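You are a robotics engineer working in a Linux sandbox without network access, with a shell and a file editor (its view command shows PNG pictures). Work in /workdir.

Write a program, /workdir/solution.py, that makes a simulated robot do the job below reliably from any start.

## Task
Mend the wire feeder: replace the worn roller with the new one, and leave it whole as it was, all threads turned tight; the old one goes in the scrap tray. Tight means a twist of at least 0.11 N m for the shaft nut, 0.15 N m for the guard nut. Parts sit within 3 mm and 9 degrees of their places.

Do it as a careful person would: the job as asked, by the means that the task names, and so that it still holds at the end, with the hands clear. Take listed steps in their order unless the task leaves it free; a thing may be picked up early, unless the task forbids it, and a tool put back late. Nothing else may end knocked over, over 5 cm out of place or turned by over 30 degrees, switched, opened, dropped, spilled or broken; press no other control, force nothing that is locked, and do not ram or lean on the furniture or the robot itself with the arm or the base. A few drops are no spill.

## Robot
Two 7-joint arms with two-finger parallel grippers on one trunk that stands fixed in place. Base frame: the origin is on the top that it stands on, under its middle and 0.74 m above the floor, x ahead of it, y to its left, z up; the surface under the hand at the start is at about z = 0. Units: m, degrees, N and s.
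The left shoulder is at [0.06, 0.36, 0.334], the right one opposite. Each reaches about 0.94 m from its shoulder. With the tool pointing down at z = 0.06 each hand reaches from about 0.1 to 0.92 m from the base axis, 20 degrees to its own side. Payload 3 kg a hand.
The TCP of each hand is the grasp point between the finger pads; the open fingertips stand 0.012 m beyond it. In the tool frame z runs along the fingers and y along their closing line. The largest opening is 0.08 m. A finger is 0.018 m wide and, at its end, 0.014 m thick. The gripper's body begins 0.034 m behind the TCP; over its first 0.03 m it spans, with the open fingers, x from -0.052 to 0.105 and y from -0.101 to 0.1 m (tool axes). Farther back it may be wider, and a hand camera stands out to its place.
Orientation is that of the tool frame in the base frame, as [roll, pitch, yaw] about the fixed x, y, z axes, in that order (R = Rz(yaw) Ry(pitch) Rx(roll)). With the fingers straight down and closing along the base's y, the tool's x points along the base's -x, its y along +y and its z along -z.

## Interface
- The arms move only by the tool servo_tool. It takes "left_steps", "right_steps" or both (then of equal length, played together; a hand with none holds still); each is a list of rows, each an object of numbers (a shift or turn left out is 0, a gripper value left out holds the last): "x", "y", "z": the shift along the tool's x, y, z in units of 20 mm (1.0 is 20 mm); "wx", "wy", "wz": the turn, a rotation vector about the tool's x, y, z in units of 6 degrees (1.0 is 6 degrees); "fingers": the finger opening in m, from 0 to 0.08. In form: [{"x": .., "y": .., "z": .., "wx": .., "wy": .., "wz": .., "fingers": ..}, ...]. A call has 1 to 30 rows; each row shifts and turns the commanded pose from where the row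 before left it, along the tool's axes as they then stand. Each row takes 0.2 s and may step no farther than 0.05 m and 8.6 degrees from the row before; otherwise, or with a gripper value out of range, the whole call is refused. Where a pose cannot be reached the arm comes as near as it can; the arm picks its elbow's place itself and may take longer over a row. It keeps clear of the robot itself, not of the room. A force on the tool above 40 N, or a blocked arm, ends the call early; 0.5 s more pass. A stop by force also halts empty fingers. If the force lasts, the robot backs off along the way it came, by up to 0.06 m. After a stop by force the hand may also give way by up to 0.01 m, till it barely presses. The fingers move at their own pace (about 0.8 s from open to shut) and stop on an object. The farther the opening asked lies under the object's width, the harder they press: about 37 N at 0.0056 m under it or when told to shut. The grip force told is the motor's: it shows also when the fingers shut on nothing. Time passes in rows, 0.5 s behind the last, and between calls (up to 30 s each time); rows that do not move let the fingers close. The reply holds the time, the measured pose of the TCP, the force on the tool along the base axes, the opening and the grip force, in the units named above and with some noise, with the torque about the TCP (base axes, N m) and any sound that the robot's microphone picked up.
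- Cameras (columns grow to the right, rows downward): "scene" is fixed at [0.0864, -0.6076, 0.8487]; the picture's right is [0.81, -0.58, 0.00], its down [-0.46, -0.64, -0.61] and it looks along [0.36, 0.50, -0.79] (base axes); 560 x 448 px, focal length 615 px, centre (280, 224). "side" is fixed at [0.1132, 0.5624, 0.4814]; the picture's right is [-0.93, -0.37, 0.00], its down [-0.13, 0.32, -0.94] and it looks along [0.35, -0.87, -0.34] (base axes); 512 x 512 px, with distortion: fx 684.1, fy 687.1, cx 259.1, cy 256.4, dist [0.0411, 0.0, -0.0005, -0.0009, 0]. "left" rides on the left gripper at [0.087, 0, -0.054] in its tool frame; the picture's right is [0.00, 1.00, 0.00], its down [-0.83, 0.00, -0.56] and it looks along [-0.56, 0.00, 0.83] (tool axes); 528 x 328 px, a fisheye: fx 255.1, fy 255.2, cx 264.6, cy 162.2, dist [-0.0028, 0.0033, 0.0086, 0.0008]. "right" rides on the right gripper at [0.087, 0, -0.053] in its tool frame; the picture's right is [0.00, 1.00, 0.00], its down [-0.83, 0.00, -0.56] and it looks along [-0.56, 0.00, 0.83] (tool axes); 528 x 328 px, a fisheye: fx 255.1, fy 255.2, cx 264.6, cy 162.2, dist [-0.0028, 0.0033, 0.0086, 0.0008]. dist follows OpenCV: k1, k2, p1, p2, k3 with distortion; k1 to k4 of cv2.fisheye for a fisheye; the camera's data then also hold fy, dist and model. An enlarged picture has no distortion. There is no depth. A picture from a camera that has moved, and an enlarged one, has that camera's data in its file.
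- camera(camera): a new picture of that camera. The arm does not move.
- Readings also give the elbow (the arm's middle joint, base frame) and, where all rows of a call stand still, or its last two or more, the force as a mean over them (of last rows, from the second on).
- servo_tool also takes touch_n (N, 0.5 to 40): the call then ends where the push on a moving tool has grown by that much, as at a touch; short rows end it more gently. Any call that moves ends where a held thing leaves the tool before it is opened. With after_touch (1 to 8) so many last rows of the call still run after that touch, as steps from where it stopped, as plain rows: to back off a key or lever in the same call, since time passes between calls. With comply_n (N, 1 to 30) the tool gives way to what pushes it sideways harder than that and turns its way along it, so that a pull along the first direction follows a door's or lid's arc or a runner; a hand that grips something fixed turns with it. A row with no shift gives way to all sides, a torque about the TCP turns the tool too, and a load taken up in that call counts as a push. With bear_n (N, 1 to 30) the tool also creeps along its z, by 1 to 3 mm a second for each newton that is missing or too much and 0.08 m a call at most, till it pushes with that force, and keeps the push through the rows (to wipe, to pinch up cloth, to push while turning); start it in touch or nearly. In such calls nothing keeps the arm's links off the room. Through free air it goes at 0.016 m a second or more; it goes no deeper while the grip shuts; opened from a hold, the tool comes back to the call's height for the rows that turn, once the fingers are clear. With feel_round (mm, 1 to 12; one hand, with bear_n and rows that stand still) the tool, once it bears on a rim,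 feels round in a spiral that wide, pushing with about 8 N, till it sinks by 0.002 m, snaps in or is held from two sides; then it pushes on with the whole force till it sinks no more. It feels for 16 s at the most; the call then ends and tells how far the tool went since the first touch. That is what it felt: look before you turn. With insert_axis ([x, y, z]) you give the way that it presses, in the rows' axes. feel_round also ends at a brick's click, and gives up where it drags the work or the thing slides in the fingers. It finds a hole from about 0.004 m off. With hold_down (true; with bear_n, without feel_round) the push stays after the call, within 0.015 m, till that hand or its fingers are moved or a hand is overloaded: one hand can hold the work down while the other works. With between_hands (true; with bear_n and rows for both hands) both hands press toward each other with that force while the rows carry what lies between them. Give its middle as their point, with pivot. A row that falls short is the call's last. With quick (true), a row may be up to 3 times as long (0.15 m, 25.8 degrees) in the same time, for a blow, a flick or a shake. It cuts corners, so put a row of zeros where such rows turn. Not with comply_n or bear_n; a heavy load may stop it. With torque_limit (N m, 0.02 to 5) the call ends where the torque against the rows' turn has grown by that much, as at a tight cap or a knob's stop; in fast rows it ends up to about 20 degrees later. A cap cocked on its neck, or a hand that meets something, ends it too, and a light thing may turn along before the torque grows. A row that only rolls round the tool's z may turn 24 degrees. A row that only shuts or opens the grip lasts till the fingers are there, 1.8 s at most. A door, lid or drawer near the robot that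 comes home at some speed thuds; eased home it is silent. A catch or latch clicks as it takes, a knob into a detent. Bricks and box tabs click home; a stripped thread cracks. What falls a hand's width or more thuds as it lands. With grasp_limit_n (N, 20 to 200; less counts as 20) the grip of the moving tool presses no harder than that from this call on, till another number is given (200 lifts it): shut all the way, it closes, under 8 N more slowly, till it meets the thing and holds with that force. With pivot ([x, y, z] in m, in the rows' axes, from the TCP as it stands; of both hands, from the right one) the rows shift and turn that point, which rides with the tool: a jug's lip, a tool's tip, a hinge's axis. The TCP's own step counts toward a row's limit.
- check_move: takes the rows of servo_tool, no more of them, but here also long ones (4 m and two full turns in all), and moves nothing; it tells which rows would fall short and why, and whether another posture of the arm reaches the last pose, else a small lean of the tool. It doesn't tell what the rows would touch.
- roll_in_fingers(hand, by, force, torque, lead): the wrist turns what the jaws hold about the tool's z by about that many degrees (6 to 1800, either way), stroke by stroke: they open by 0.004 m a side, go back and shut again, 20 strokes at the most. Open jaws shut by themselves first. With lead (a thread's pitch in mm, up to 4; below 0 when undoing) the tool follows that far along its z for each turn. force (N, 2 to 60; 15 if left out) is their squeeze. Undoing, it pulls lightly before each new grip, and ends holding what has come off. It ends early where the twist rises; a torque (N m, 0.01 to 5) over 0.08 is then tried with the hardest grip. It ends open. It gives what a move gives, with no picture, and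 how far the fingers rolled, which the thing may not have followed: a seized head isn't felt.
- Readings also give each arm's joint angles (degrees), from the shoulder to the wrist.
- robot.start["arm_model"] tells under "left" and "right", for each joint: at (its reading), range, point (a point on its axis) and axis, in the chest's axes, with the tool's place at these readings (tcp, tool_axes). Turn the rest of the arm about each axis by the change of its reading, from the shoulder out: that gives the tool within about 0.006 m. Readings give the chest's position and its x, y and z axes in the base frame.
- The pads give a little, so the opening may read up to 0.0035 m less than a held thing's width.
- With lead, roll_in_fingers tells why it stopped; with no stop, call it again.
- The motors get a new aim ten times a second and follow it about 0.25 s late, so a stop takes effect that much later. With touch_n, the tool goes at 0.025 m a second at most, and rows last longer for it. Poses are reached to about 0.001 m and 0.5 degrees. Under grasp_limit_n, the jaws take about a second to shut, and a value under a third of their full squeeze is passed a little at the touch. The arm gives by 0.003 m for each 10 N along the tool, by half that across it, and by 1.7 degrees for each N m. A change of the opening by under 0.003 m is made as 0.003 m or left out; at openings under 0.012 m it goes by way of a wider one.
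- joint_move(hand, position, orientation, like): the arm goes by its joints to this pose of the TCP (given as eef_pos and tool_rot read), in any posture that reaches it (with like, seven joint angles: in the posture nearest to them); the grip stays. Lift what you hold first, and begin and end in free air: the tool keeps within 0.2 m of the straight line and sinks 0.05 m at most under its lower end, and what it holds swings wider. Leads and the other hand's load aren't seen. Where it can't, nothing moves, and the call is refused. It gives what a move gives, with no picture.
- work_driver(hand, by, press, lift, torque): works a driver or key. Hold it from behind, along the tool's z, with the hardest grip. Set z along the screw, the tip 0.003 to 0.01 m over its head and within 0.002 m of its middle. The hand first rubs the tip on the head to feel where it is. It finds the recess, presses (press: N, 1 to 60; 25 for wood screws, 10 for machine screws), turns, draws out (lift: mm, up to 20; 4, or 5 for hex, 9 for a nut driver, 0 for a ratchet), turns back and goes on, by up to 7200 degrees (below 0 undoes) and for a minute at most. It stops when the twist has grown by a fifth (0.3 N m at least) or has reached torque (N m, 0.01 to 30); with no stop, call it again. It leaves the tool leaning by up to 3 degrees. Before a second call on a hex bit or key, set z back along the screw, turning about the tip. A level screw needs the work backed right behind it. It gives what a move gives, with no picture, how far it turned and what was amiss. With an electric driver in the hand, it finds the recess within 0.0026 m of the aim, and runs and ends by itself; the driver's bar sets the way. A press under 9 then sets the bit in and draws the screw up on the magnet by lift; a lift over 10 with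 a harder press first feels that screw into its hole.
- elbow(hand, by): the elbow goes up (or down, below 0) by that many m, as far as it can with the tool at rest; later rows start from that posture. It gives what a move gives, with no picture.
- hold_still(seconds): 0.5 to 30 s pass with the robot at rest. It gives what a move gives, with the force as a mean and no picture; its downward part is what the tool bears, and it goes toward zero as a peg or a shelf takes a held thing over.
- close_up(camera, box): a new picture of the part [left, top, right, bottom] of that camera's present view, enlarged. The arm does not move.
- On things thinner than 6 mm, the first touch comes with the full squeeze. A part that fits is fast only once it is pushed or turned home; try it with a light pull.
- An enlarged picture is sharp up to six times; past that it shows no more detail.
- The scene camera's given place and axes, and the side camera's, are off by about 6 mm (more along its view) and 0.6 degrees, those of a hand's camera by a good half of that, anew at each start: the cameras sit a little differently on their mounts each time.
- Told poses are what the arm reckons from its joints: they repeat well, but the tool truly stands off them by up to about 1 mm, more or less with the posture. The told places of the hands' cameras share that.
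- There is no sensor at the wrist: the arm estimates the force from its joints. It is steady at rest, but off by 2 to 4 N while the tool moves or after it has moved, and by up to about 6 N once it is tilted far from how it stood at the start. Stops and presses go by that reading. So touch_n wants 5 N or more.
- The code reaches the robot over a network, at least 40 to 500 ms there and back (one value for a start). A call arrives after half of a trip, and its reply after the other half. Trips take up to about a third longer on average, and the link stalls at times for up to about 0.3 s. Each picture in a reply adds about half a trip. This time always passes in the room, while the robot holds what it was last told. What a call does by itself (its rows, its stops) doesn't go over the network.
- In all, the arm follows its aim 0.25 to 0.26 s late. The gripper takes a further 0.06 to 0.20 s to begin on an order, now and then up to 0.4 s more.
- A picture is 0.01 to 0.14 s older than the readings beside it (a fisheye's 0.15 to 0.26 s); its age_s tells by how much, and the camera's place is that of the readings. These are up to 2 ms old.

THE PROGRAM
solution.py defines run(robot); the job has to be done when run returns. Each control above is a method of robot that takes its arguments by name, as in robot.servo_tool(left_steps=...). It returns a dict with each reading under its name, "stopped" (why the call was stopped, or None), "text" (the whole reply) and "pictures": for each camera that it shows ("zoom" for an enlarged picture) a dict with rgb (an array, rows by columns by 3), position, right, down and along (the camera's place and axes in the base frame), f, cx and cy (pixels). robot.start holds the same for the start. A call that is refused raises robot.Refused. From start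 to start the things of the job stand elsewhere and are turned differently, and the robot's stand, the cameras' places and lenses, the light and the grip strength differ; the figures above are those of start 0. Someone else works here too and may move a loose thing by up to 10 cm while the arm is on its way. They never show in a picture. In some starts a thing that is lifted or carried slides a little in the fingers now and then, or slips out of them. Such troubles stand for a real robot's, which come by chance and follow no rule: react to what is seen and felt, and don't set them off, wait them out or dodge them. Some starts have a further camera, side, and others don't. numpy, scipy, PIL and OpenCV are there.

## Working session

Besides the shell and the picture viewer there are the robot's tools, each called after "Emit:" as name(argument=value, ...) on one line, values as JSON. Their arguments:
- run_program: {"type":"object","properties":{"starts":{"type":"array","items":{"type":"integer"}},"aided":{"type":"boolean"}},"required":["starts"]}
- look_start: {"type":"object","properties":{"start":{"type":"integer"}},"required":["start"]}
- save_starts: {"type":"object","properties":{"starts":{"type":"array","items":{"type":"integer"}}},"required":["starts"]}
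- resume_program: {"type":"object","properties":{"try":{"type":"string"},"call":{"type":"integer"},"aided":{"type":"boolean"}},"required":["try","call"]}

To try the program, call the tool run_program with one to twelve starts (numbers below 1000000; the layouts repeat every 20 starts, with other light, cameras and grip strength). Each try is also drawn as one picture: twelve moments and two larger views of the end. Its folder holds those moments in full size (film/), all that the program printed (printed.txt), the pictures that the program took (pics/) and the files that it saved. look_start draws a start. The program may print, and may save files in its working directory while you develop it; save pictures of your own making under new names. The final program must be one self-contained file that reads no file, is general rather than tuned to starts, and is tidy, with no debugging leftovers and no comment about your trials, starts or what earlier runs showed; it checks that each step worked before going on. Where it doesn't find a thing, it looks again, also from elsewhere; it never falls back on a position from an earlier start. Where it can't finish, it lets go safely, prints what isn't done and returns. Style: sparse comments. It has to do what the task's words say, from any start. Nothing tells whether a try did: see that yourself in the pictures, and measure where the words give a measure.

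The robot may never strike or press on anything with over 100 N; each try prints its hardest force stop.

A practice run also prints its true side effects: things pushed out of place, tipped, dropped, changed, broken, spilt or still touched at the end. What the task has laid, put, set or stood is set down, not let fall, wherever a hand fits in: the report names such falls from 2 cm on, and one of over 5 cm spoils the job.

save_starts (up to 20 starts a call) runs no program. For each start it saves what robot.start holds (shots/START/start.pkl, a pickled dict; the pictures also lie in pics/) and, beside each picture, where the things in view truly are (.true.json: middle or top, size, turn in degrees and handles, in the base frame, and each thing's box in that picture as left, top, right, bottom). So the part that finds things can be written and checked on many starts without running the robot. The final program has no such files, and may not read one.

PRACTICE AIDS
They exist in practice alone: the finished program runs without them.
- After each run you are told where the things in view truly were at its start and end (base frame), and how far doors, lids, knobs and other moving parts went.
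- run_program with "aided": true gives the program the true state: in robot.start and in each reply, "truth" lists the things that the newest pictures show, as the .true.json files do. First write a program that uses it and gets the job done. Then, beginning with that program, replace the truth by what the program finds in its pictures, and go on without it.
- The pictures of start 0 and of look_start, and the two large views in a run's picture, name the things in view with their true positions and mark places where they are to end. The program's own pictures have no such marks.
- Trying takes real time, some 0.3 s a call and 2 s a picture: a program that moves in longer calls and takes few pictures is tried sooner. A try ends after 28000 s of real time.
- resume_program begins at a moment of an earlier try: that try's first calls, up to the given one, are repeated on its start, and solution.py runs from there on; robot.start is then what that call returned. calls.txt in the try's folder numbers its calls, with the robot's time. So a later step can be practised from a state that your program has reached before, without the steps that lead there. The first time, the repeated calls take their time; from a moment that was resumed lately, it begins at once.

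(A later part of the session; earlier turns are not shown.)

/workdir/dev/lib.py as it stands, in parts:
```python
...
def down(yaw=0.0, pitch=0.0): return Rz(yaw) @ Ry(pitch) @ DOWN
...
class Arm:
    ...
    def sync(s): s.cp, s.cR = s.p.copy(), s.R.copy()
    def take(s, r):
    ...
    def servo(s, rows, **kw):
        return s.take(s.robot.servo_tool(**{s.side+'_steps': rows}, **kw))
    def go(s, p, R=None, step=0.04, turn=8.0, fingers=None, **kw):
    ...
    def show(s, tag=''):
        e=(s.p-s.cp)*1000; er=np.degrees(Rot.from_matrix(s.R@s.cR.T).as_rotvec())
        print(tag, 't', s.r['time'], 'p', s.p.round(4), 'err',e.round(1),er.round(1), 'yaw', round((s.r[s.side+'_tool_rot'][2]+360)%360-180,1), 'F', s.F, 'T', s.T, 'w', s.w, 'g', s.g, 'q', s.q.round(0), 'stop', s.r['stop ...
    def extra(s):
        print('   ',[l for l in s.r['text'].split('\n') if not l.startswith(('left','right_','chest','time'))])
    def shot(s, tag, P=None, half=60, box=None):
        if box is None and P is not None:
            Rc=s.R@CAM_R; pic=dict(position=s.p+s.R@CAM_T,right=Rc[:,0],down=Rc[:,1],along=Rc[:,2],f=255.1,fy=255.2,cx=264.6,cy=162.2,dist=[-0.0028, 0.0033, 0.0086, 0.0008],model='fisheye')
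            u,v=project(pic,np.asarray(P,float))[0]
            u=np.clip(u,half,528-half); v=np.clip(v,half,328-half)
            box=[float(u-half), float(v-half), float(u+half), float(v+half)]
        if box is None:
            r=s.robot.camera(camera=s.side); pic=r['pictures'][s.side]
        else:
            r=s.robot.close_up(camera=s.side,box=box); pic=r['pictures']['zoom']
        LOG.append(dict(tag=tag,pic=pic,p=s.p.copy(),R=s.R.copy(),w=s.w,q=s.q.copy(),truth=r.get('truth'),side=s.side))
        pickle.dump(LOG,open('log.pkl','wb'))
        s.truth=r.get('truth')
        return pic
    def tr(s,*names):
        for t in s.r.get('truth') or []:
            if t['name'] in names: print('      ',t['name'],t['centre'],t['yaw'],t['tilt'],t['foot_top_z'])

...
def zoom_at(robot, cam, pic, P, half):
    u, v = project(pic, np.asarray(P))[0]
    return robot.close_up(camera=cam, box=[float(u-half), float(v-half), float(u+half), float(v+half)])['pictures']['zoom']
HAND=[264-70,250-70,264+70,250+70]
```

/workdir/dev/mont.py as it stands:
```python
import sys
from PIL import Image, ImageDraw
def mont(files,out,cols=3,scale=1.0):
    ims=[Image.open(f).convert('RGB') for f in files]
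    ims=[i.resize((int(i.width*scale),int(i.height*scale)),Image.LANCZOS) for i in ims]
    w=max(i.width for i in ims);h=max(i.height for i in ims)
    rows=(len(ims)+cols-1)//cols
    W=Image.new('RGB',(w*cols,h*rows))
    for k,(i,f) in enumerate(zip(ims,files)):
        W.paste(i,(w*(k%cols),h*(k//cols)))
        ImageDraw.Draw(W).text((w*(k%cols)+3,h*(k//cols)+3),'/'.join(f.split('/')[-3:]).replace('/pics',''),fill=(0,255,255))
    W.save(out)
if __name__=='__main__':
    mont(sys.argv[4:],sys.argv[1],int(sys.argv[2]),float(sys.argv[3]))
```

View /workdir/m1.png

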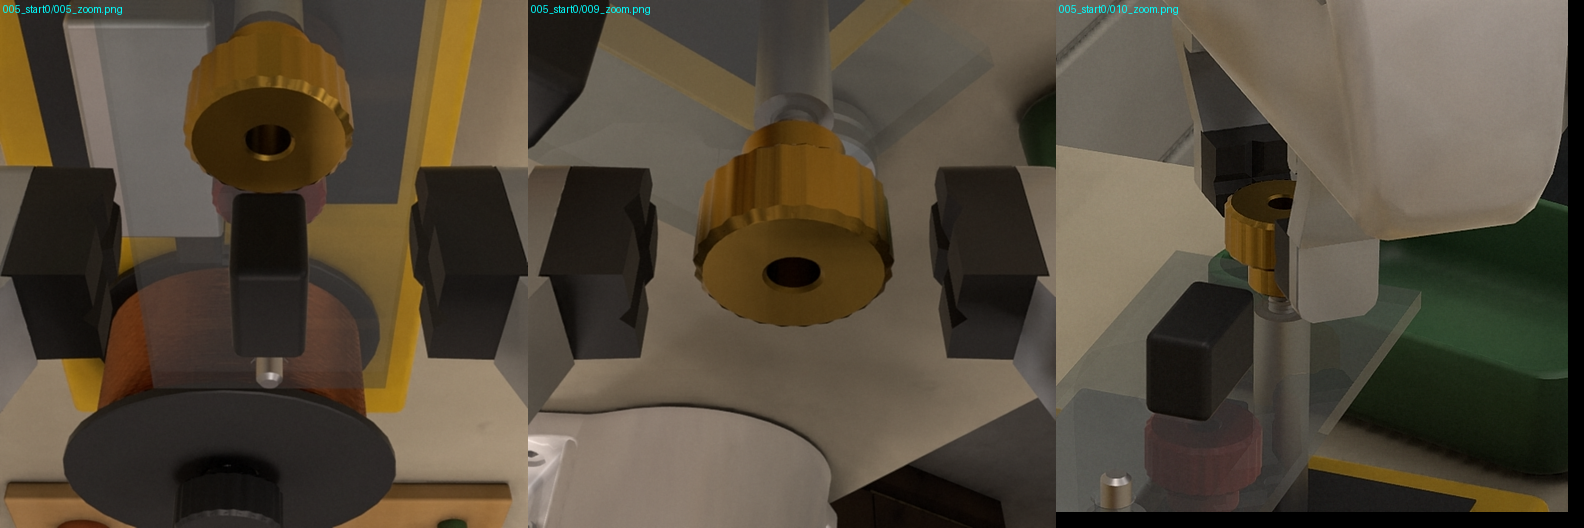

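```bash
cd /workdir; cat > dev/e1.py <<'E'
def run(robot):
    R = Arm(robot,'right'); L = Arm(robot,'left')
    S=np.array([0.368,-0.13,0])
    G=S+[0,-0.048,0]
    Rr=down(90)
    side=pickle.loads(SIDE)
    for k in range(4):
        R.go([G[0],G[1],R.p[2]],down(60)) if k==0 else None
        r=R.take(robot.roll_in_fingers(hand='right',by=-1800,force=20,lead=-1.0)); R.show('roll'); R.extra(); R.tr('guard nut'); R.sync()
        if R.g>5: break
    R.shot('gn1',box=HAND)
    zoom_at(robot,'side',side,G+[0,0,0.11],43)
    R.go(R.p+[0,0,0.02],step=0.005,touch_n=10); R.show(); R.tr('guard nut')
    R.go([G[0],G[1],R.p[2]],Rr); R.show()
    R.shot('gn2',box=HAND)
    zoom_at(robot,'side',side,G+[0,0,0.115],43)
E
cat > dev/mk.sh <<'E'
python3 - <<'P' > solution.py
import pickle
print(open('dev/lib.py').read())
st=pickle.load(open('shots/0/start.pkl','rb'))
s={k:(v.tolist() if hasattr(v,'tolist') else v) for k,v in st['pictures']['side'].items() if k!='rgb'}
print('SIDE=pickle.dumps({k:(np.array(v) if isinstance(v,list) else v) for k,v in',repr(s),'.items()})')
print(open('dev/e1.py').read())
P
E
bash dev/mk.sh
```

```text
(no output)
```

Emit:
resume_program(try="005_start0", call=6, aided=true)

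```text
start 0: the program ran to its end; ended at 196 s after 9 calls; force stops 0; side effects: wf guard nut is still touched; picture: runs/006_start0/film.png
truly, at the start (base frame, m): new roller middle [0.288, -0.252, 0.008], turned 86.0 degrees; shaft collar middle [0.368, -0.13, 0.069], turned -90.0 degrees; pressure yoke middle [0.395, -0.13, 0.06], turned -90.0 degrees; roller guard middle [0.368, -0.13, 0.106], turned -90.0 degrees; shaft nut middle [0.368, -0.13, 0.082], turned -90.0 degrees; guard nut middle [0.368, -0.178, 0.109], turned -90.0 degrees; worn roller middle [0.368, -0.13, 0.057], turned -90.0 degrees; scrap top [0.377, -0.346, 0.004], turned -15.0 degrees; spool nut middle [0.38, 0.0, 0.098], turned -90.0 degrees; wire spool middle [0.38, 0.0, 0.068], turned -90.0 degrees; feeder leaflet middle [0.623, -0.209, 0.133], turned -88.0 degrees; scrap tray middle [0.377, -0.346, 0.015], turned -15.0 degrees
truly, at the end (base frame, m): new roller middle [0.288, -0.252, 0.008], turned 86.0 degrees; shaft collar middle [0.368, -0.13, 0.069], turned -90.0 degrees; pressure yoke middle [0.395, -0.13, 0.06], turned -90.0 degrees; roller guard middle [0.369, -0.129, 0.106], turned -90.0 degrees; shaft nut middle [0.368, -0.13, 0.082], turned -90.0 degrees; guard nut middle [0.368, -0.178, 0.139], turned -120.0 degrees; worn roller middle [0.368, -0.13, 0.057], turned -90.0 degrees; scrap top [0.377, -0.346, 0.004], turned -15.0 degrees; spool nut middle [0.38, 0.0, 0.098], turned -90.0 degrees; wire spool middle [0.38, 0.0, 0.068], turned -90.0 degrees; scrap tray middle [0.377, -0.346, 0.015], turned -15.0 degrees; feeder leaflet middle [0.623, -0.209, 0.133], turned -88.0 degrees; spoon leaf middle [0.395, 0.332, 0.034], turned -90.0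 degrees; spoon leaf middle [0.325, 0.332, 0.034], turned -90.0 degrees; centre disc middle [0.475, 0.27, 0.014], turned 90.0 degrees; petal holder middle [0.475, 0.355, 0.019], turned -90.0 degrees
roll t 144.3 p [ 0.3679 -0.1778  0.1222] err [-0.1  0.2  1.9] [  0.    0.9 160.2] yaw -139.8 F [ 1.4 -0.3 -0.5] T [-0.12  0.24  0.13] w 0.0383 g 0.0 q [  32.   -5.   -2.  164.   -2.   22. -188.] stop None
    ['fingers rolled: -880.0', 'strokes: 6']
       guard nut [0.368, -0.178, 0.113] -163.0 0 [0.104, 0.123]
roll t 188.9 p [ 0.3678 -0.1774  0.1273] err [-0.1  0.4  5.1] [ 0.3 -0.2  0.4] yaw -139.4 F [ 1.1  1.5 -1.2] T [-0.24  0.07 -0.1 ] w 0.0238 g 17.9 q [  33.   -6.   -2.  164.   -1.   23. -189.] stop it has come off its thread and is still held
    ['fingers rolled: -540.0', 'strokes: 4', 'stopped: it has come off its thread and is still held']
       guard nut [0.368, -0.178, 0.12] 10.0 1 [0.11, 0.129]
 t 191.2 p [ 0.3672 -0.1778  0.1475] err [-0.6 -0.4  0.2] [0. 0. 0.] yaw -139.4 F [ 1.1  1.6 -0.4] T [-0.33  0.02 -0.03] w 0.0238 g 36.2 q [  33.  -11.   -2.  164.   -2.   27. -189.] stop None
       guard nut [0.367, -0.178, 0.14] 10.0 1 [0.13, 0.149]
 t 195.3 p [ 0.3675 -0.1779  0.1474] err [-0.5  0.1 -0.1] [-0.   0.1  0.5] yaw 90.5 F [2.6 0.8 0.8] T [-0.07  0.21 -0.03] w 0.0238 g 36.1 q [ 18. -11.  15. 164.   6.  27. -64.] stop None
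```

```bash
cd /workdir; D=$(ls -d runs/* | tail -1); python3 dev/mont.py m1.png 4 1.0 $D/pics/*zoom.png; cat $D/calls.txt; ls $D
```

```text
1 2.7 s servo_tool
2 5.8 s servo_tool
3 7.2 s servo_tool
4 7.4 s close_up
5 8.8 s servo_tool
6 73.9 s roll_in_fingers
7 78.6 s servo_tool
8 144.3 s roll_in_fingers
9 188.9 s roll_in_fingers
10 189.2 s close_up
11 189.5 s close_up
12 191.2 s servo_tool
13 195.3 s servo_tool
14 195.5 s close_up
15 195.9 s close_up
calls.txt
film
film.png
log.pkl
pics
printed.txt
solution.py
```

View /workdir/m1.png

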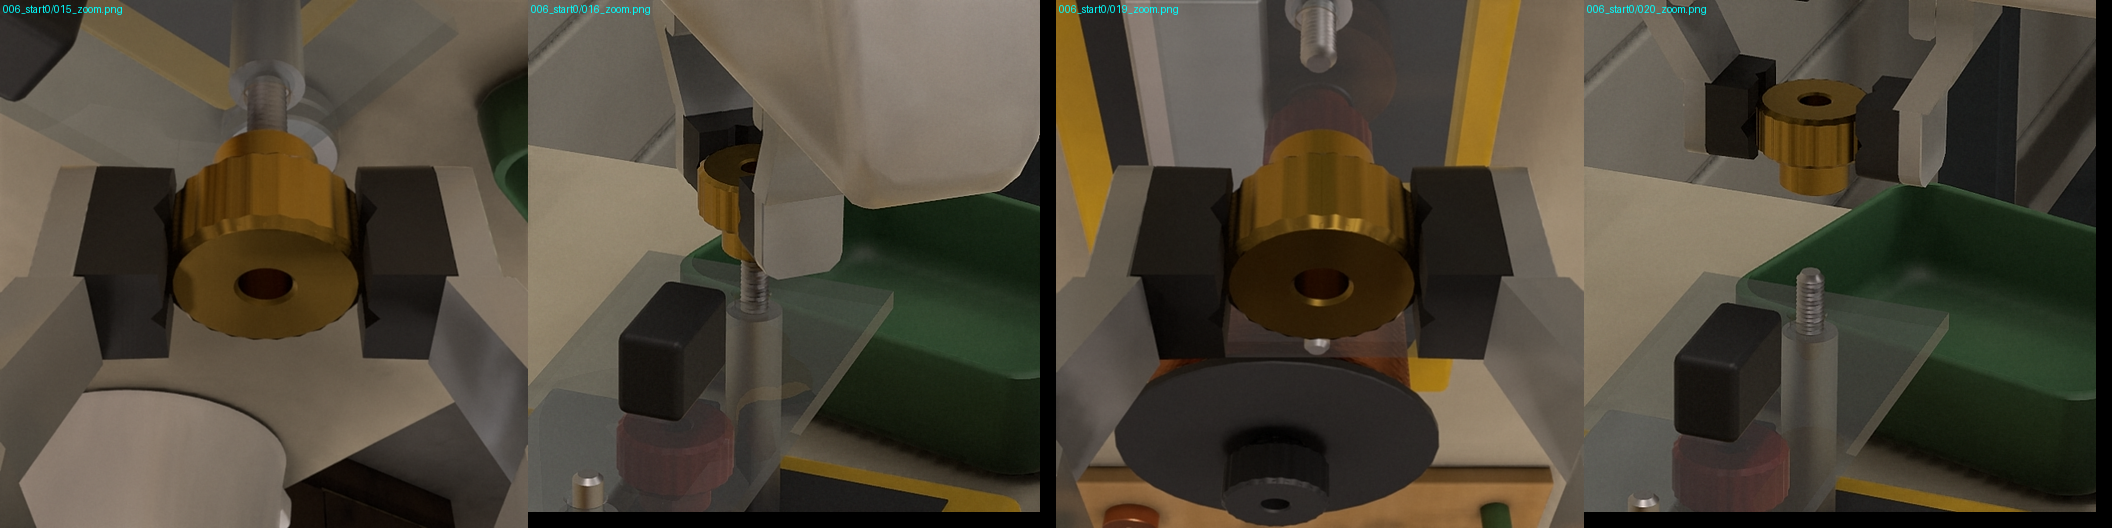

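```bash
cd /workdir; cat > dev/e1.py <<'E'
def run(robot):
    R = Arm(robot,'right'); L = Arm(robot,'left')
    S=np.array([0.368,-0.13,0])
    G=S+[0,-0.048,0]
    side=pickle.loads(SIDE)
    def sd(P,h=43): zoom_at(robot,'side',side,P,h)
    def up(z): R.go([R.cp[0],R.cp[1],z])
    # nut down
    up(0.16); R.go([0.25,-0.14,0.16],down(0)); R.show()
    up(0.035); R.show()
    R.go([0.25,-0.14,0.010],step=0.003,touch_n=5); R.show('touch'); R.tr('guard nut')
    R.servo([{'fingers':0.045}]); R.show(); R.tr('guard nut')
    up(0.05); R.shot('gn_table',[0.25,-0.14,0.01],44)
    up(0.16)
    # guard
    R.go(S+[0,0,0.16],down(90),fingers=0.035); R.shot('guard0',S+[0,0,0.1],110)
    up(0.116); R.show()
    R.servo([{'fingers':0.0}],grasp_limit_n=30); R.show('grip'); R.tr('roller guard')
    R.shot('guard1',box=HAND)
    R.go(S+[0,0,0.14],step=0.004,touch_n=12); R.show('lift'); R.tr('roller guard')
    R.shot('guard2',box=[264-164,0,264+164,328]); sd(S+[0,0,0.1],60)
    up(0.16)
    R.go([0.23,0.0,0.16],down(0)); R.show()
    up(0.035); R.show()
    R.go([0.23,0,0.010],step=0.003,touch_n=5); R.show('touch'); R.tr('roller guard')
    R.servo([{'fingers':0.035}]); R.show(); R.tr('roller guard')
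    up(0.10); R.shot('guard_table',[0.23,0,0.01],110)
    up(0.16)
    # yoke
    Y=np.array([0.395,-0.13,0])
    R.go(Y+[0,0,0.16],down(0),fingers=0.08); R.shot('yoke0',Y+[-0.01,0,0.07],100)
    R.go(Y+[0,0,0.10]); R.show(); sd(S+[0,0,0.1],60)
    R.go(Y+[0,0,0.081],step=0.003,touch_n=6); R.show(); sd(S+[0,0,0.1],60)
    R.shot('yoke1',box=[264-130,328-260,264+130,328])
E
bash dev/mk.sh
```

```text
(no output)
```

Emit:
resume_program(try="006_start0", call=15, aided=true)

```text
start 0: the program ran to its end; ended at 237 s after 31 calls; force stops 0; side effects: none; picture: runs/007_start0/film.png
truly, at the start (base frame, m): new roller middle [0.288, -0.252, 0.008], turned 86.0 degrees; shaft collar middle [0.368, -0.13, 0.069], turned -90.0 degrees; pressure yoke middle [0.395, -0.13, 0.06], turned -90.0 degrees; roller guard middle [0.368, -0.13, 0.106], turned -90.0 degrees; shaft nut middle [0.368, -0.13, 0.082], turned -90.0 degrees; guard nut middle [0.368, -0.178, 0.109], turned -90.0 degrees; worn roller middle [0.368, -0.13, 0.057], turned -90.0 degrees; scrap top [0.377, -0.346, 0.004], turned -15.0 degrees; spool nut middle [0.38, 0.0, 0.098], turned -90.0 degrees; wire spool middle [0.38, 0.0, 0.068], turned -90.0 degrees; feeder leaflet middle [0.623, -0.209, 0.133], turned -88.0 degrees; scrap tray middle [0.377, -0.346, 0.015], turned -15.0 degrees
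truly, at the end (base frame, m): new roller middle [0.288, -0.252, 0.008], turned 86.0 degrees; shaft collar middle [0.368, -0.13, 0.069], turned -90.0 degrees; pressure yoke middle [0.395, -0.13, 0.06], turned -90.0 degrees; roller guard middle [0.23, 0.0, 0.011], turned 180.0 degrees; shaft nut middle [0.368, -0.13, 0.082], turned -90.0 degrees; guard nut middle [0.251, -0.14, 0.01], turned 149.0 degrees; worn roller middle [0.368, -0.13, 0.057], turned -90.0 degrees; scrap top [0.377, -0.346, 0.004], turned -15.0 degrees; wire spool middle [0.38, 0.0, 0.068], turned -90.0 degrees; spool nut middle [0.38, 0.0, 0.098], turned -90.0 degrees; scrap tray middle [0.377, -0.346, 0.015], turned -15.0 degrees; feeder leaflet middle [0.623, -0.209, 0.133], turned -88.0 degrees; spoon leaf middle [0.395, 0.332, 0.034], turned -90.0 degrees; spoon leaf middle [0.325, 0.332, 0.034], turned -90.0 degrees; centre disc middle [0.475, 0.27, 0.014], turned 90.0 degrees; petal holder middle [0.475, 0.355, 0.019], turned -90.0 degrees
tool changed by as much as was asked; the commanded pose now lies on the row's line, as far along as the tool got
       guard nut [0.251, -0.14, 0.01] 149.0 0 [0.0, 0.019]
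 t 206.1 p [ 0.2504 -0.1392  0.0172] err [ 0.   0.  -0.1] [0. 0. 0.] yaw -0.4 F [1.5 0.2 2.2] T [-0.03  0.13  0.12] w 0.0447 g 0.1 q [-42. -44. 119. 161.  98.  38. -14.] stop None
       guard nut [0.251, -0.14, 0.01] 149.0 0 [0.0, 0.019]
 t 213.4 p [ 0.3679 -0.129   0.1169] err [-0.1  1.   0.9] [-0.2 -0.2  0. ] yaw 90.0 F [0.2 0.1 0.5] T [-0.09 -0.07  0.12] w 0.0348 g 0.0 q [-46.  -5.  86. 159.  13.  22. -62.] stop None
grip t 215.1 p [ 0.3679 -0.1291  0.1167] err [-0.1  0.9  0.7] [-0.1 -0.2  0. ] yaw 90.0 F [0.4 0.  0.7] T [-0.12 -0.08  0.13] w 0.0133 g 29.7 q [-46.  -5.  86. 159.  13.  22. -62.] stop None
       roller guard [0.368, -0.129, 0.106] -90.0 0 [0.095, 0.117]
lift t 217.6 p [ 0.3676 -0.1295  0.1406] err [-0.4  0.5  0.6] [-0.2 -0.2  0. ] yaw 90.0 F [ 0.7  0.2 -1.6] T [-0.07  0.1   0.01] w 0.0133 g 29.6 q [-28. -13.  71. 158.  26.  29. -72.] stop None
       roller guard [0.368, -0.13, 0.13] -90.0 0 [0.119, 0.141]
 t 222.4 p [2.293e-01 2.000e-04 1.592e-01] err [-0.7  0.2 -0.8] [-0.1 -0.   0.3] yaw 0.3 F [ 2.2 -1.2  0.1] T [0.1  0.18 0.06] w 0.0133 g 29.3 q [-14. -41.  85. 152.  58.  51.  24.] stop None
 t 224.3 p [0.2295 0.0003 0.0348] err [-0.5  0.3 -0.2] [-0.1 -0.1  0.4] yaw 0.4 F [1.5 0.2 0.8] T [-0.14  0.1   0.12] w 0.0133 g 29.6 q [-43. -39. 122. 147.  76.  33.  13.] stop None
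touch t 226.3 p [2.297e-01 2.000e-04 2.180e-02] err [0. 0. 0.] [0. 0. 0.] yaw -0.1 F [1.9 1.2 0.6] T [-0.18  0.21  0.07] w 0.0133 g 29.6 q [-46. -41. 125. 146.  78.  33.  11.] stop stopped in row 6 (right hand): the force on the tool changed by as much as was asked; the commanded pose now lies on the row's line, as far along as the tool got
       roller guard [0.23, 0.0, 0.011] 180.0 0 [0.0, 0.022]
 t 227.6 p [2.296e-01 1.000e-04 2.180e-02] err [-0.1 -0.1  0. ] [0. 0. 0.] yaw -0.1 F [1.9 0.9 0.7] T [-0.18  0.18  0.05] w 0.0354 g 0.0 q [-46. -41. 125. 146.  78.  33.  11.] stop None
       roller guard [0.23, 0.0, 0.011] 180.0 0 [0.0, 0.022]
 t 233.7 p [ 0.396  -0.1298  0.1005] err [1.  0.2 0.5] [-0.1 -0.   0.2] yaw 0.2 F [1.5 0.9 1.5] T [-0.21  0.2   0.08] w 0.08 g 0.1 q [-68. -21. 111. 152.  45.  28.   3.] stop None
 t 236.1 p [ 0.396  -0.1301  0.0816] err [ 1.  -0.1  0.6] [-0.1 -0.1  0.2] yaw 0.2 F [1.  1.5 1. ] T [-0.24  0.15  0.09] w 0.08 g 0.1 q [-75. -23. 119. 151.  50.  26.  -2.] stop None
```

```bash
cd /workdir; D=$(ls -d runs/* | tail -1); python3 dev/mont.py m1.png 4 1.0 $D/pics/*zoom.png; tail -3 $D/calls.txt; head -12 $D/printed.txt
```

```text
44 236.1 s servo_tool
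45 236.4 s close_up
46 236.7 s close_up
 t 200.1 p [ 0.25   -0.1394  0.1601] err [0.  0.6 0.1] [0.1 0.  0. ] yaw 0.0 F [2.4 0.2 0.1] T [-0.15  0.2   0.04] w 0.0238 g 36.0 q [ 20. -31.  39. 174.  34.  36.  27.] stop None
 t 202.6 p [ 0.2509 -0.1388  0.0358] err [0.9 1.2 0.8] [ 0.2  0.1 -0.4] yaw -0.4 F [1.2 0.4 0.6] T [-0.18  0.06  0.08] w 0.0238 g 36.6 q [-38. -41. 113. 163.  92.  37. -11.] stop None
touch t 204.9 p [ 0.2504 -0.1392  0.0173] err [0. 0. 0.] [0. 0. 0.] yaw -0.4 F [1.6 0.2 1.9] T [-0.04  0.13  0.12] w 0.0238 g 36.0 q [-42. -44. 119. 161.  98.  38. -14.] stop stopped in row 8 (right hand): the force on the tool changed by as much as was asked; the commanded pose now lies on the row's line, as far along as the tool got
       guard nut [0.251, -0.14, 0.01] 149.0 0 [0.0, 0.019]
 t 206.1 p [ 0.2504 -0.1392  0.0172] err [ 0.   0.  -0.1] [0. 0. 0.] yaw -0.4 F [1.5 0.2 2.2] T [-0.03  0.13  0.12] w 0.0447 g 0.1 q [-42. -44. 119. 161.  98.  38. -14.] stop None
       guard nut [0.251, -0.14, 0.01] 149.0 0 [0.0, 0.019]
 t 213.4 p [ 0.3679 -0.129   0.1169] err [-0.1  1.   0.9] [-0.2 -0.2  0. ] yaw 90.0 F [0.2 0.1 0.5] T [-0.09 -0.07  0.12] w 0.0348 g 0.0 q [-46.  -5.  86. 159.  13.  22. -62.] stop None
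grip t 215.1 p [ 0.3679 -0.1291  0.1167] err [-0.1  0.9  0.7] [-0.1 -0.2  0. ] yaw 90.0 F [0.4 0.  0.7] T [-0.12 -0.08  0.13] w 0.0133 g 29.7 q [-46.  -5.  86. 159.  13.  22. -62.] stop None
       roller guard [0.368, -0.129, 0.106] -90.0 0 [0.095, 0.117]
lift t 217.6 p [ 0.3676 -0.1295  0.1406] err [-0.4  0.5  0.6] [-0.2 -0.2  0. ] yaw 90.0 F [ 0.7  0.2 -1.6] T [-0.07  0.1   0.01] w 0.0133 g 29.6 q [-28. -13.  71. 158.  26.  29. -72.] stop None
       roller guard [0.368, -0.13, 0.13] -90.0 0 [0.119, 0.141]
 t 222.4 p [2.293e-01 2.000e-04 1.592e-01] err [-0.7  0.2 -0.8] [-0.1 -0.   0.3] yaw 0.3 F [ 2.2 -1.2  0.1] T [0.1  0.18 0.06] w 0.0133 g 29.3 q [-14. -41.  85. 152.  58.  51.  24.] stop None
```

View /workdir/m1.png

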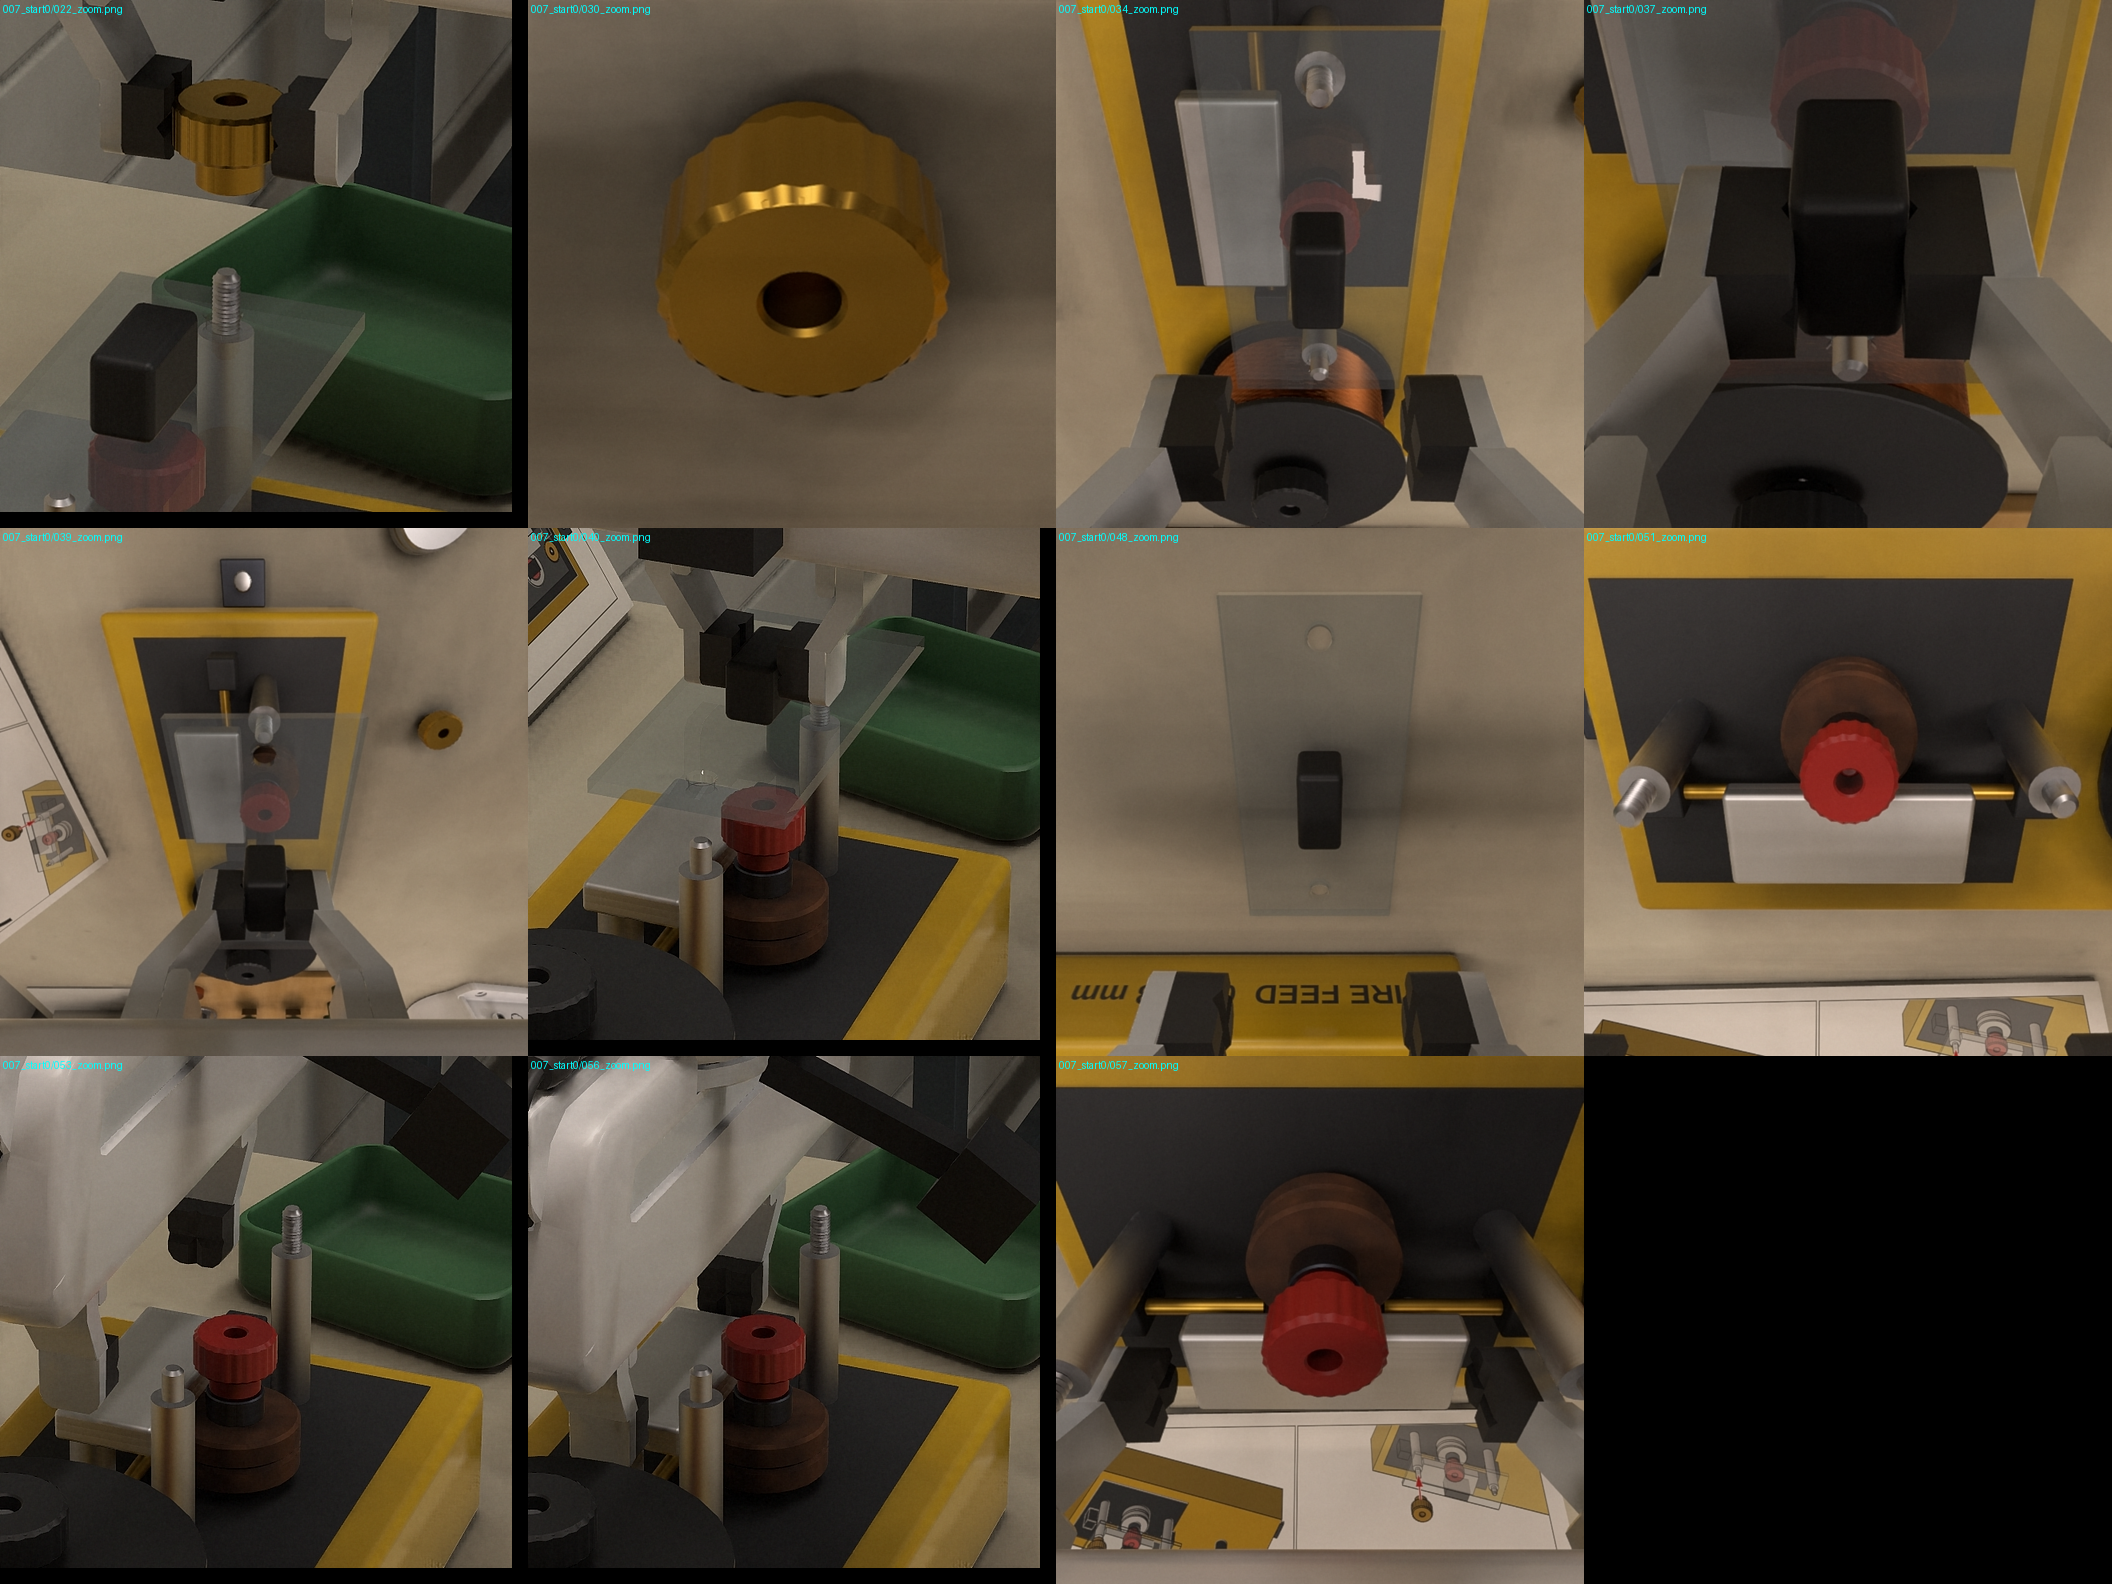

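```bash
cd /workdir; cat > dev/e1.py <<'E'
def run(robot):
    R = Arm(robot,'right'); L = Arm(robot,'left')
    S=np.array([0.368,-0.13,0])
    G=S+[0,-0.048,0]
    side=pickle.loads(SIDE)
    def sd(P,h=43): zoom_at(robot,'side',side,P,h)
    def up(z): R.go([R.cp[0],R.cp[1],z])
    Y=np.array([0.395,-0.13,0])
    R.cp=Y+[0,0,0.081]; R.cR=down(0)
    R.servo([{'fingers':0.0}],grasp_limit_n=30); R.show('grip'); R.tr('pressure yoke')
    R.go(Y+[0,0,0.10],step=0.004,touch_n=12); R.show('lift'); R.tr('pressure yoke'); sd(Y+[0,0,0.08],50)
    R.go(Y+[0,0,0.135],step=0.004,touch_n=12); R.show('lift'); R.tr('pressure yoke')
    R.shot('yoke2',box=[264-130,328-260,264+130,328]);sd(Y+[0,0,0.11],50)
    up(0.17)
    R.go([0.30,-0.13,0.17],down(68)); sd(R.p+[0,0,-0.02],43)
    R.go([0.30,-0.13,0.17],down(-22)); sd(R.p+[0,0,-0.02],43)
    R.go([0.48,-0.28,0.17],down(0)); R.show()
    up(0.05); R.show()
    R.go([0.48,-0.28,0.020],step=0.003,touch_n=5); R.show('touch'); R.tr('pressure yoke')
    R.servo([{'fingers':0.08}]); R.show(); R.tr('pressure yoke')
    up(0.10); R.shot('yoke_table',[0.48,-0.28,0.02],80); R.tr('pressure yoke')
    up(0.16)
    R.go(S+[0,0,0.16],down(90),fingers=0.035); R.shot('sn0',S+[0,0,0.07],100)
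    R.go(S+[0,0,0.093],step=0.003,touch_n=6); R.show(); sd(S+[0,0,0.1],60)
    R.shot('sn1',box=HAND)
    for k in range(3):
        R.servo([{'fingers':0.0}],grasp_limit_n=30); R.show('grip')
        R.servo([{'wz':-4}]*4,torque_limit=0.6); R.show('turn'); R.tr('shaft nut')
        R.servo([{'fingers':0.034}]); R.show('open')
        R.go(R.cp,R.cR) if 0 else R.servo([{'wz':4}]*4); R.show('back'); R.tr('shaft nut')
E
bash dev/mk.sh
```

```text
(no output)
```

Emit:
resume_program(try="007_start0", call=46, aided=true)

```text
start 0: the program ran to its end; ended at 287 s after 35 calls; force stops 1, the hardest at 40 N; side effects: none; picture: runs/008_start0/film.png
truly, at the start (base frame, m): new roller middle [0.288, -0.252, 0.008], turned 86.0 degrees; shaft collar middle [0.368, -0.13, 0.069], turned -90.0 degrees; pressure yoke middle [0.395, -0.13, 0.06], turned -90.0 degrees; roller guard middle [0.368, -0.13, 0.106], turned -90.0 degrees; shaft nut middle [0.368, -0.13, 0.082], turned -90.0 degrees; guard nut middle [0.368, -0.178, 0.109], turned -90.0 degrees; worn roller middle [0.368, -0.13, 0.057], turned -90.0 degrees; scrap top [0.377, -0.346, 0.004], turned -15.0 degrees; spool nut middle [0.38, 0.0, 0.098], turned -90.0 degrees; wire spool middle [0.38, 0.0, 0.068], turned -90.0 degrees; feeder leaflet middle [0.623, -0.209, 0.133], turned -88.0 degrees; scrap tray middle [0.377, -0.346, 0.015], turned -15.0 degrees
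truly, at the end (base frame, m): new roller middle [0.288, -0.252, 0.008], turned 86.0 degrees; shaft collar middle [0.368, -0.13, 0.069], turned -90.0 degrees; pressure yoke middle [0.461, -0.285, 0.015], turned -90.0 degrees; roller guard middle [0.23, 0.0, 0.011], turned 180.0 degrees; shaft nut middle [0.368, -0.13, 0.083], turned -163.0 degrees; guard nut middle [0.251, -0.14, 0.01], turned 149.0 degrees; worn roller middle [0.368, -0.13, 0.057], turned -90.0 degrees; scrap top [0.377, -0.346, 0.004], turned -15.0 degrees; spool nut middle [0.38, 0.0, 0.098], turned -90.0 degrees; wire spool middle [0.38, 0.0, 0.068], turned -90.0 degrees; scrap tray middle [0.377, -0.346, 0.015], turned -15.0 degrees; feeder leaflet middle [0.623, -0.209, 0.133], turned -88.0 degrees; spoon leaf middle [0.395, 0.332, 0.034], turned -90.0 degrees; spoon leaf middle [0.325, 0.332, 0.034], turned -90.0 degrees; centre disc middle [0.475, 0.27, 0.014], turned 90.0 degrees; petal holder middle [0.475, 0.355, 0.019], turned -90.0 degrees
272.8 p [ 0.3688 -0.1295  0.094 ] err [0.8 0.5 1. ] [-0.2 -0.  96.4] yaw -173.6 F [-0.2 -1.6  5. ] T [0.06 0.12 0.09] w 0.0226 g 28.6 q [ -46.   22.   73.  155.  -52.   28. -113.] stop None
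       shaft nut [0.368, -0.13, 0.083] 6.0 0 [0.074, 0.092]
open t 274.4 p [ 0.3689 -0.1295  0.094 ] err [0.9 0.5 1. ] [-0.1 -0.1 96.5] yaw -173.5 F [ 2.  -1.3  1.2] T [0.11 0.2  0.09] w 0.0336 g 0.1 q [ -46.   22.   73.  155.  -52.   28. -113.] stop None
back t 276.0 p [ 0.3685 -0.1301  0.0934] err [ 0.5 -0.1  0.4] [ 0.1 -0.1 -0.5] yaw 89.5 F [1.8 0.9 1.2] T [-0.08  0.2   0.07] w 0.0336 g 0.0 q [-28.   9.  59. 158. -26.  19. -35.] stop None
       shaft nut [0.368, -0.13, 0.083] 6.0 0 [0.074, 0.092]
grip t 277.4 p [ 0.3682 -0.1299  0.0934] err [0.2 0.1 0.4] [ 0.1 -0.  -0.2] yaw 89.8 F [1.6 0.4 1.7] T [-0.12  0.27  0.04] w 0.0229 g 27.5 q [-28.  10.  59. 158. -26.  19. -35.] stop None
turn t 278.9 p [ 0.3687 -0.1297  0.0938] err [0.7 0.3 0.8] [ 0.1  0.2 95.9] yaw -174.1 F [0.8 2.2 1. ] T [-0.31  0.13  0.07] w 0.0229 g 27.4 q [ -46.   22.   73.  155.  -51.   28. -113.] stop None
       shaft nut [0.368, -0.13, 0.083] 101.0 0 [0.074, 0.092]
open t 280.0 p [ 0.3687 -0.1297  0.0938] err [0.7 0.3 0.8] [-0.1  0.2 95.9] yaw -174.1 F [1.7 1.1 0. ] T [-0.26  0.14  0.04] w 0.0339 g 0.1 q [ -46.   22.   72.  155.  -51.   28. -113.] stop None
back t 281.6 p [ 0.3683 -0.1303  0.0932] err [ 0.3 -0.3  0.2] [ 0.1  0.2 -0.7] yaw 89.3 F [ 1.9  0.6 -0.4] T [-0.14  0.25  0.07] w 0.0339 g 0.1 q [-28.   9.  59. 158. -25.  19. -35.] stop None
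       shaft nut [0.368, -0.13, 0.083] 101.0 0 [0.074, 0.092]
grip t 282.9 p [ 0.3682 -0.1301  0.0932] err [ 0.2 -0.1  0.2] [ 0.1  0.2 -0.3] yaw 89.7 F [2.1 0.2 0. ] T [-0.08  0.25  0.06] w 0.0232 g 28.2 q [-28.  10.  59. 158. -25.  19. -35.] stop None
turn t 284.4 p [ 0.3689 -0.1296  0.0936] err [0.9 0.4 0.6] [ 0.1  0.2 96. ] yaw -174.0 F [ 0.5  1.7 -0.3] T [-0.25 -0.02  0.06] w 0.0232 g 27.9 q [ -46.   22.   72.  155.  -51.   28. -113.] stop None
       shaft nut [0.368, -0.13, 0.083] -163.0 0 [0.074, 0.092]
open t 285.6 p [ 0.3689 -0.1297  0.0935] err [0.9 0.3 0.5] [ 0.1  0.2 95.9] yaw -174.1 F [ 1.   0.1 -0.4] T [-0.19  0.06  0.04] w 0.0342 g 0.0 q [ -46.   22.   72.  155.  -51.   28. -113.] stop None
back t 287.3 p [ 0.3678 -0.1296  0.0937] err [-0.2  0.4  0.7] [-0.1 -0.1 -0.3] yaw 89.7 F [ 1.4 -0.4  0.3] T [0.   0.11 0.07] w 0.0342 g 0.0 q [-28.   9.  59. 158. -25.  19. -35.] stop None
       shaft nut [0.368, -0.13, 0.083] -163.0 0 [0.074, 0.092]
```

```bash
cd /workdir; D=$(ls -d runs/* | tail -1); python3 dev/mont.py m1.png 4 1.0 $D/pics/*zoom.png; tail -3 $D/calls.txt; head -22 $D/printed.txt
```

```text
79 284.4 s servo_tool
80 285.6 s servo_tool
81 287.3 s servo_tool
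grip t 238.2 p [ 0.3957 -0.1298  0.0816] err [0.7 0.2 0.6] [-0.1 -0.1  0.2] yaw 0.2 F [1.  1.6 1. ] T [-0.2   0.15  0.08] w 0.0696 g 28.6 q [-75. -23. 119. 151.  50.  26.  -1.] stop None
       pressure yoke [0.395, -0.13, 0.06] -90.0 0 [0.045, 0.076]
lift t 239.9 p [ 0.396  -0.1299  0.1005] err [1.  0.1 0.5] [ 0.  -0.1  0.2] yaw 0.2 F [ 3.1 -0.1 -1.4] T [-0.06  0.24 -0.07] w 0.0696 g 28.5 q [-68. -21. 110. 152.  45.  28.   2.] stop None
       pressure yoke [0.395, -0.131, 0.079] -90.0 0 [0.064, 0.095]
lift t 242.8 p [ 0.3952 -0.1297  0.1362] err [0.2 0.3 1.2] [-0.1 -0.1  0.2] yaw 0.2 F [ 2.3  0.6 -1.6] T [-0.18  0.15 -0.08] w 0.0696 g 29.0 q [-50. -20.  91. 153.  38.  33.   7.] stop None
       pressure yoke [0.394, -0.13, 0.115] -90.0 0 [0.099, 0.13]
 t 252.7 p [ 0.4818 -0.28    0.1716] err [1.8 0.  1.6] [ 0.1 -0.2  0.4] yaw 0.4 F [1.  0.1 0.1] T [-0.11  0.21  0.07] w 0.0696 g 28.3 q [-62. -13.  75. 150.  22.  35.  -5.] stop None
 t 254.4 p [ 0.4811 -0.2797  0.05  ] err [1.1 0.3 0. ] [ 0.  -0.1  0.2] yaw 0.2 F [ 1.6 -0.5 -0.5] T [0.03 0.25 0.08] w 0.0693 g 28.3 q [-117.  -26.  137.  146.   52.   23.  -26.] stop None
touch t 256.4 p [ 0.4814 -0.2796  0.0367] err [0. 0. 0.] [0. 0. 0.] yaw 0.3 F [ 1.5 -0.1  0.6] T [-0.1   0.08  0.1 ] w 0.0693 g 28.2 q [-119.  -28.  140.  144.   55.   22.  -29.] stop stopped in row 7 (right hand): the force on the tool passed its limit at 40 N (the readings are from after the stop); the commanded pose is now the measured one
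       pressure yoke [0.48, -0.28, 0.015] -90.0 0 [0.0, 0.031]
 t 257.5 p [ 0.4814 -0.2796  0.0367] err [0. 0. 0.] [0. 0. 0.] yaw 0.3 F [1.6 0.  0.8] T [-0.1   0.04  0.11] w 0.08 g 0.1 q [-119.  -28.  140.  144.   55.   22.  -29.] stop None
       pressure yoke [0.461, -0.285, 0.015] -90.0 89 [0.0, 0.03]
       pressure yoke [0.461, -0.285, 0.015] -90.0 90 [0.0, 0.03]
 t 269.1 p [ 0.368  -0.1299  0.0939] err [0.  0.1 0.9] [-0.1 -0.1  0. ] yaw 90.0 F [ 1.5 -0.9  0.9] T [-0.04  0.17  0.1 ] w 0.0351 g 0.1 q [-28.   9.  60. 158. -26.  19. -35.] stop None
grip t 271.3 p [ 0.3681 -0.1301  0.0939] err [ 0.1 -0.1  0.9] [-0.1 -0.1 -0.1] yaw 89.9 F [ 1.4 -1.   1.2] T [-0.03  0.17  0.11] w 0.0226 g 28.9 q [-28.   9.  60. 158. -26.  19. -35.] stop None
turn t 272.8 p [ 0.3688 -0.1295  0.094 ] err [0.8 0.5 1. ] [-0.2 -0.  96.4] yaw -173.6 F [-0.2 -1.6  5. ] T [0.06 0.12 0.09] w 0.0226 g 28.6 q [ -46.   22.   73.  155.  -52.   28. -113.] stop None
       shaft nut [0.368, -0.13, 0.083] 6.0 0 [0.074, 0.092]
open t 274.4 p [ 0.3689 -0.1295  0.094 ] err [0.9 0.5 1. ] [-0.1 -0.1 96.5] yaw -173.5 F [ 2.  -1.3  1.2] T [0.11 0.2  0.09] w 0.0336 g 0.1 q [ -46.   22.   73.  155.  -52.   28. -113.] stop None
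back t 276.0 p [ 0.3685 -0.1301  0.0934] err [ 0.5 -0.1  0.4] [ 0.1 -0.1 -0.5] yaw 89.5 F [1.8 0.9 1.2] T [-0.08  0.2   0.07] w 0.0336 g 0.0 q [-28.   9.  59. 158. -26.  19. -35.] stop None
       shaft nut [0.368, -0.13, 0.083] 6.0 0 [0.074, 0.092]
grip t 277.4 p [ 0.3682 -0.1299  0.0934] err [0.2 0.1 0.4] [ 0.1 -0.  -0.2] yaw 89.8 F [1.6 0.4 1.7] T [-0.12  0.27  0.04] w 0.0229 g 27.5 q [-28.  10.  59. 158. -26.  19. -35.] stop None
turn t 278.9 p [ 0.3687 -0.1297  0.0938] err [0.7 0.3 0.8] [ 0.1  0.2 95.9] yaw -174.1 F [0.8 2.2 1. ] T [-0.31  0.13  0.07] w 0.0229 g 27.4 q [ -46.   22.   73.  155.  -51.   28. -113.] stop None
```

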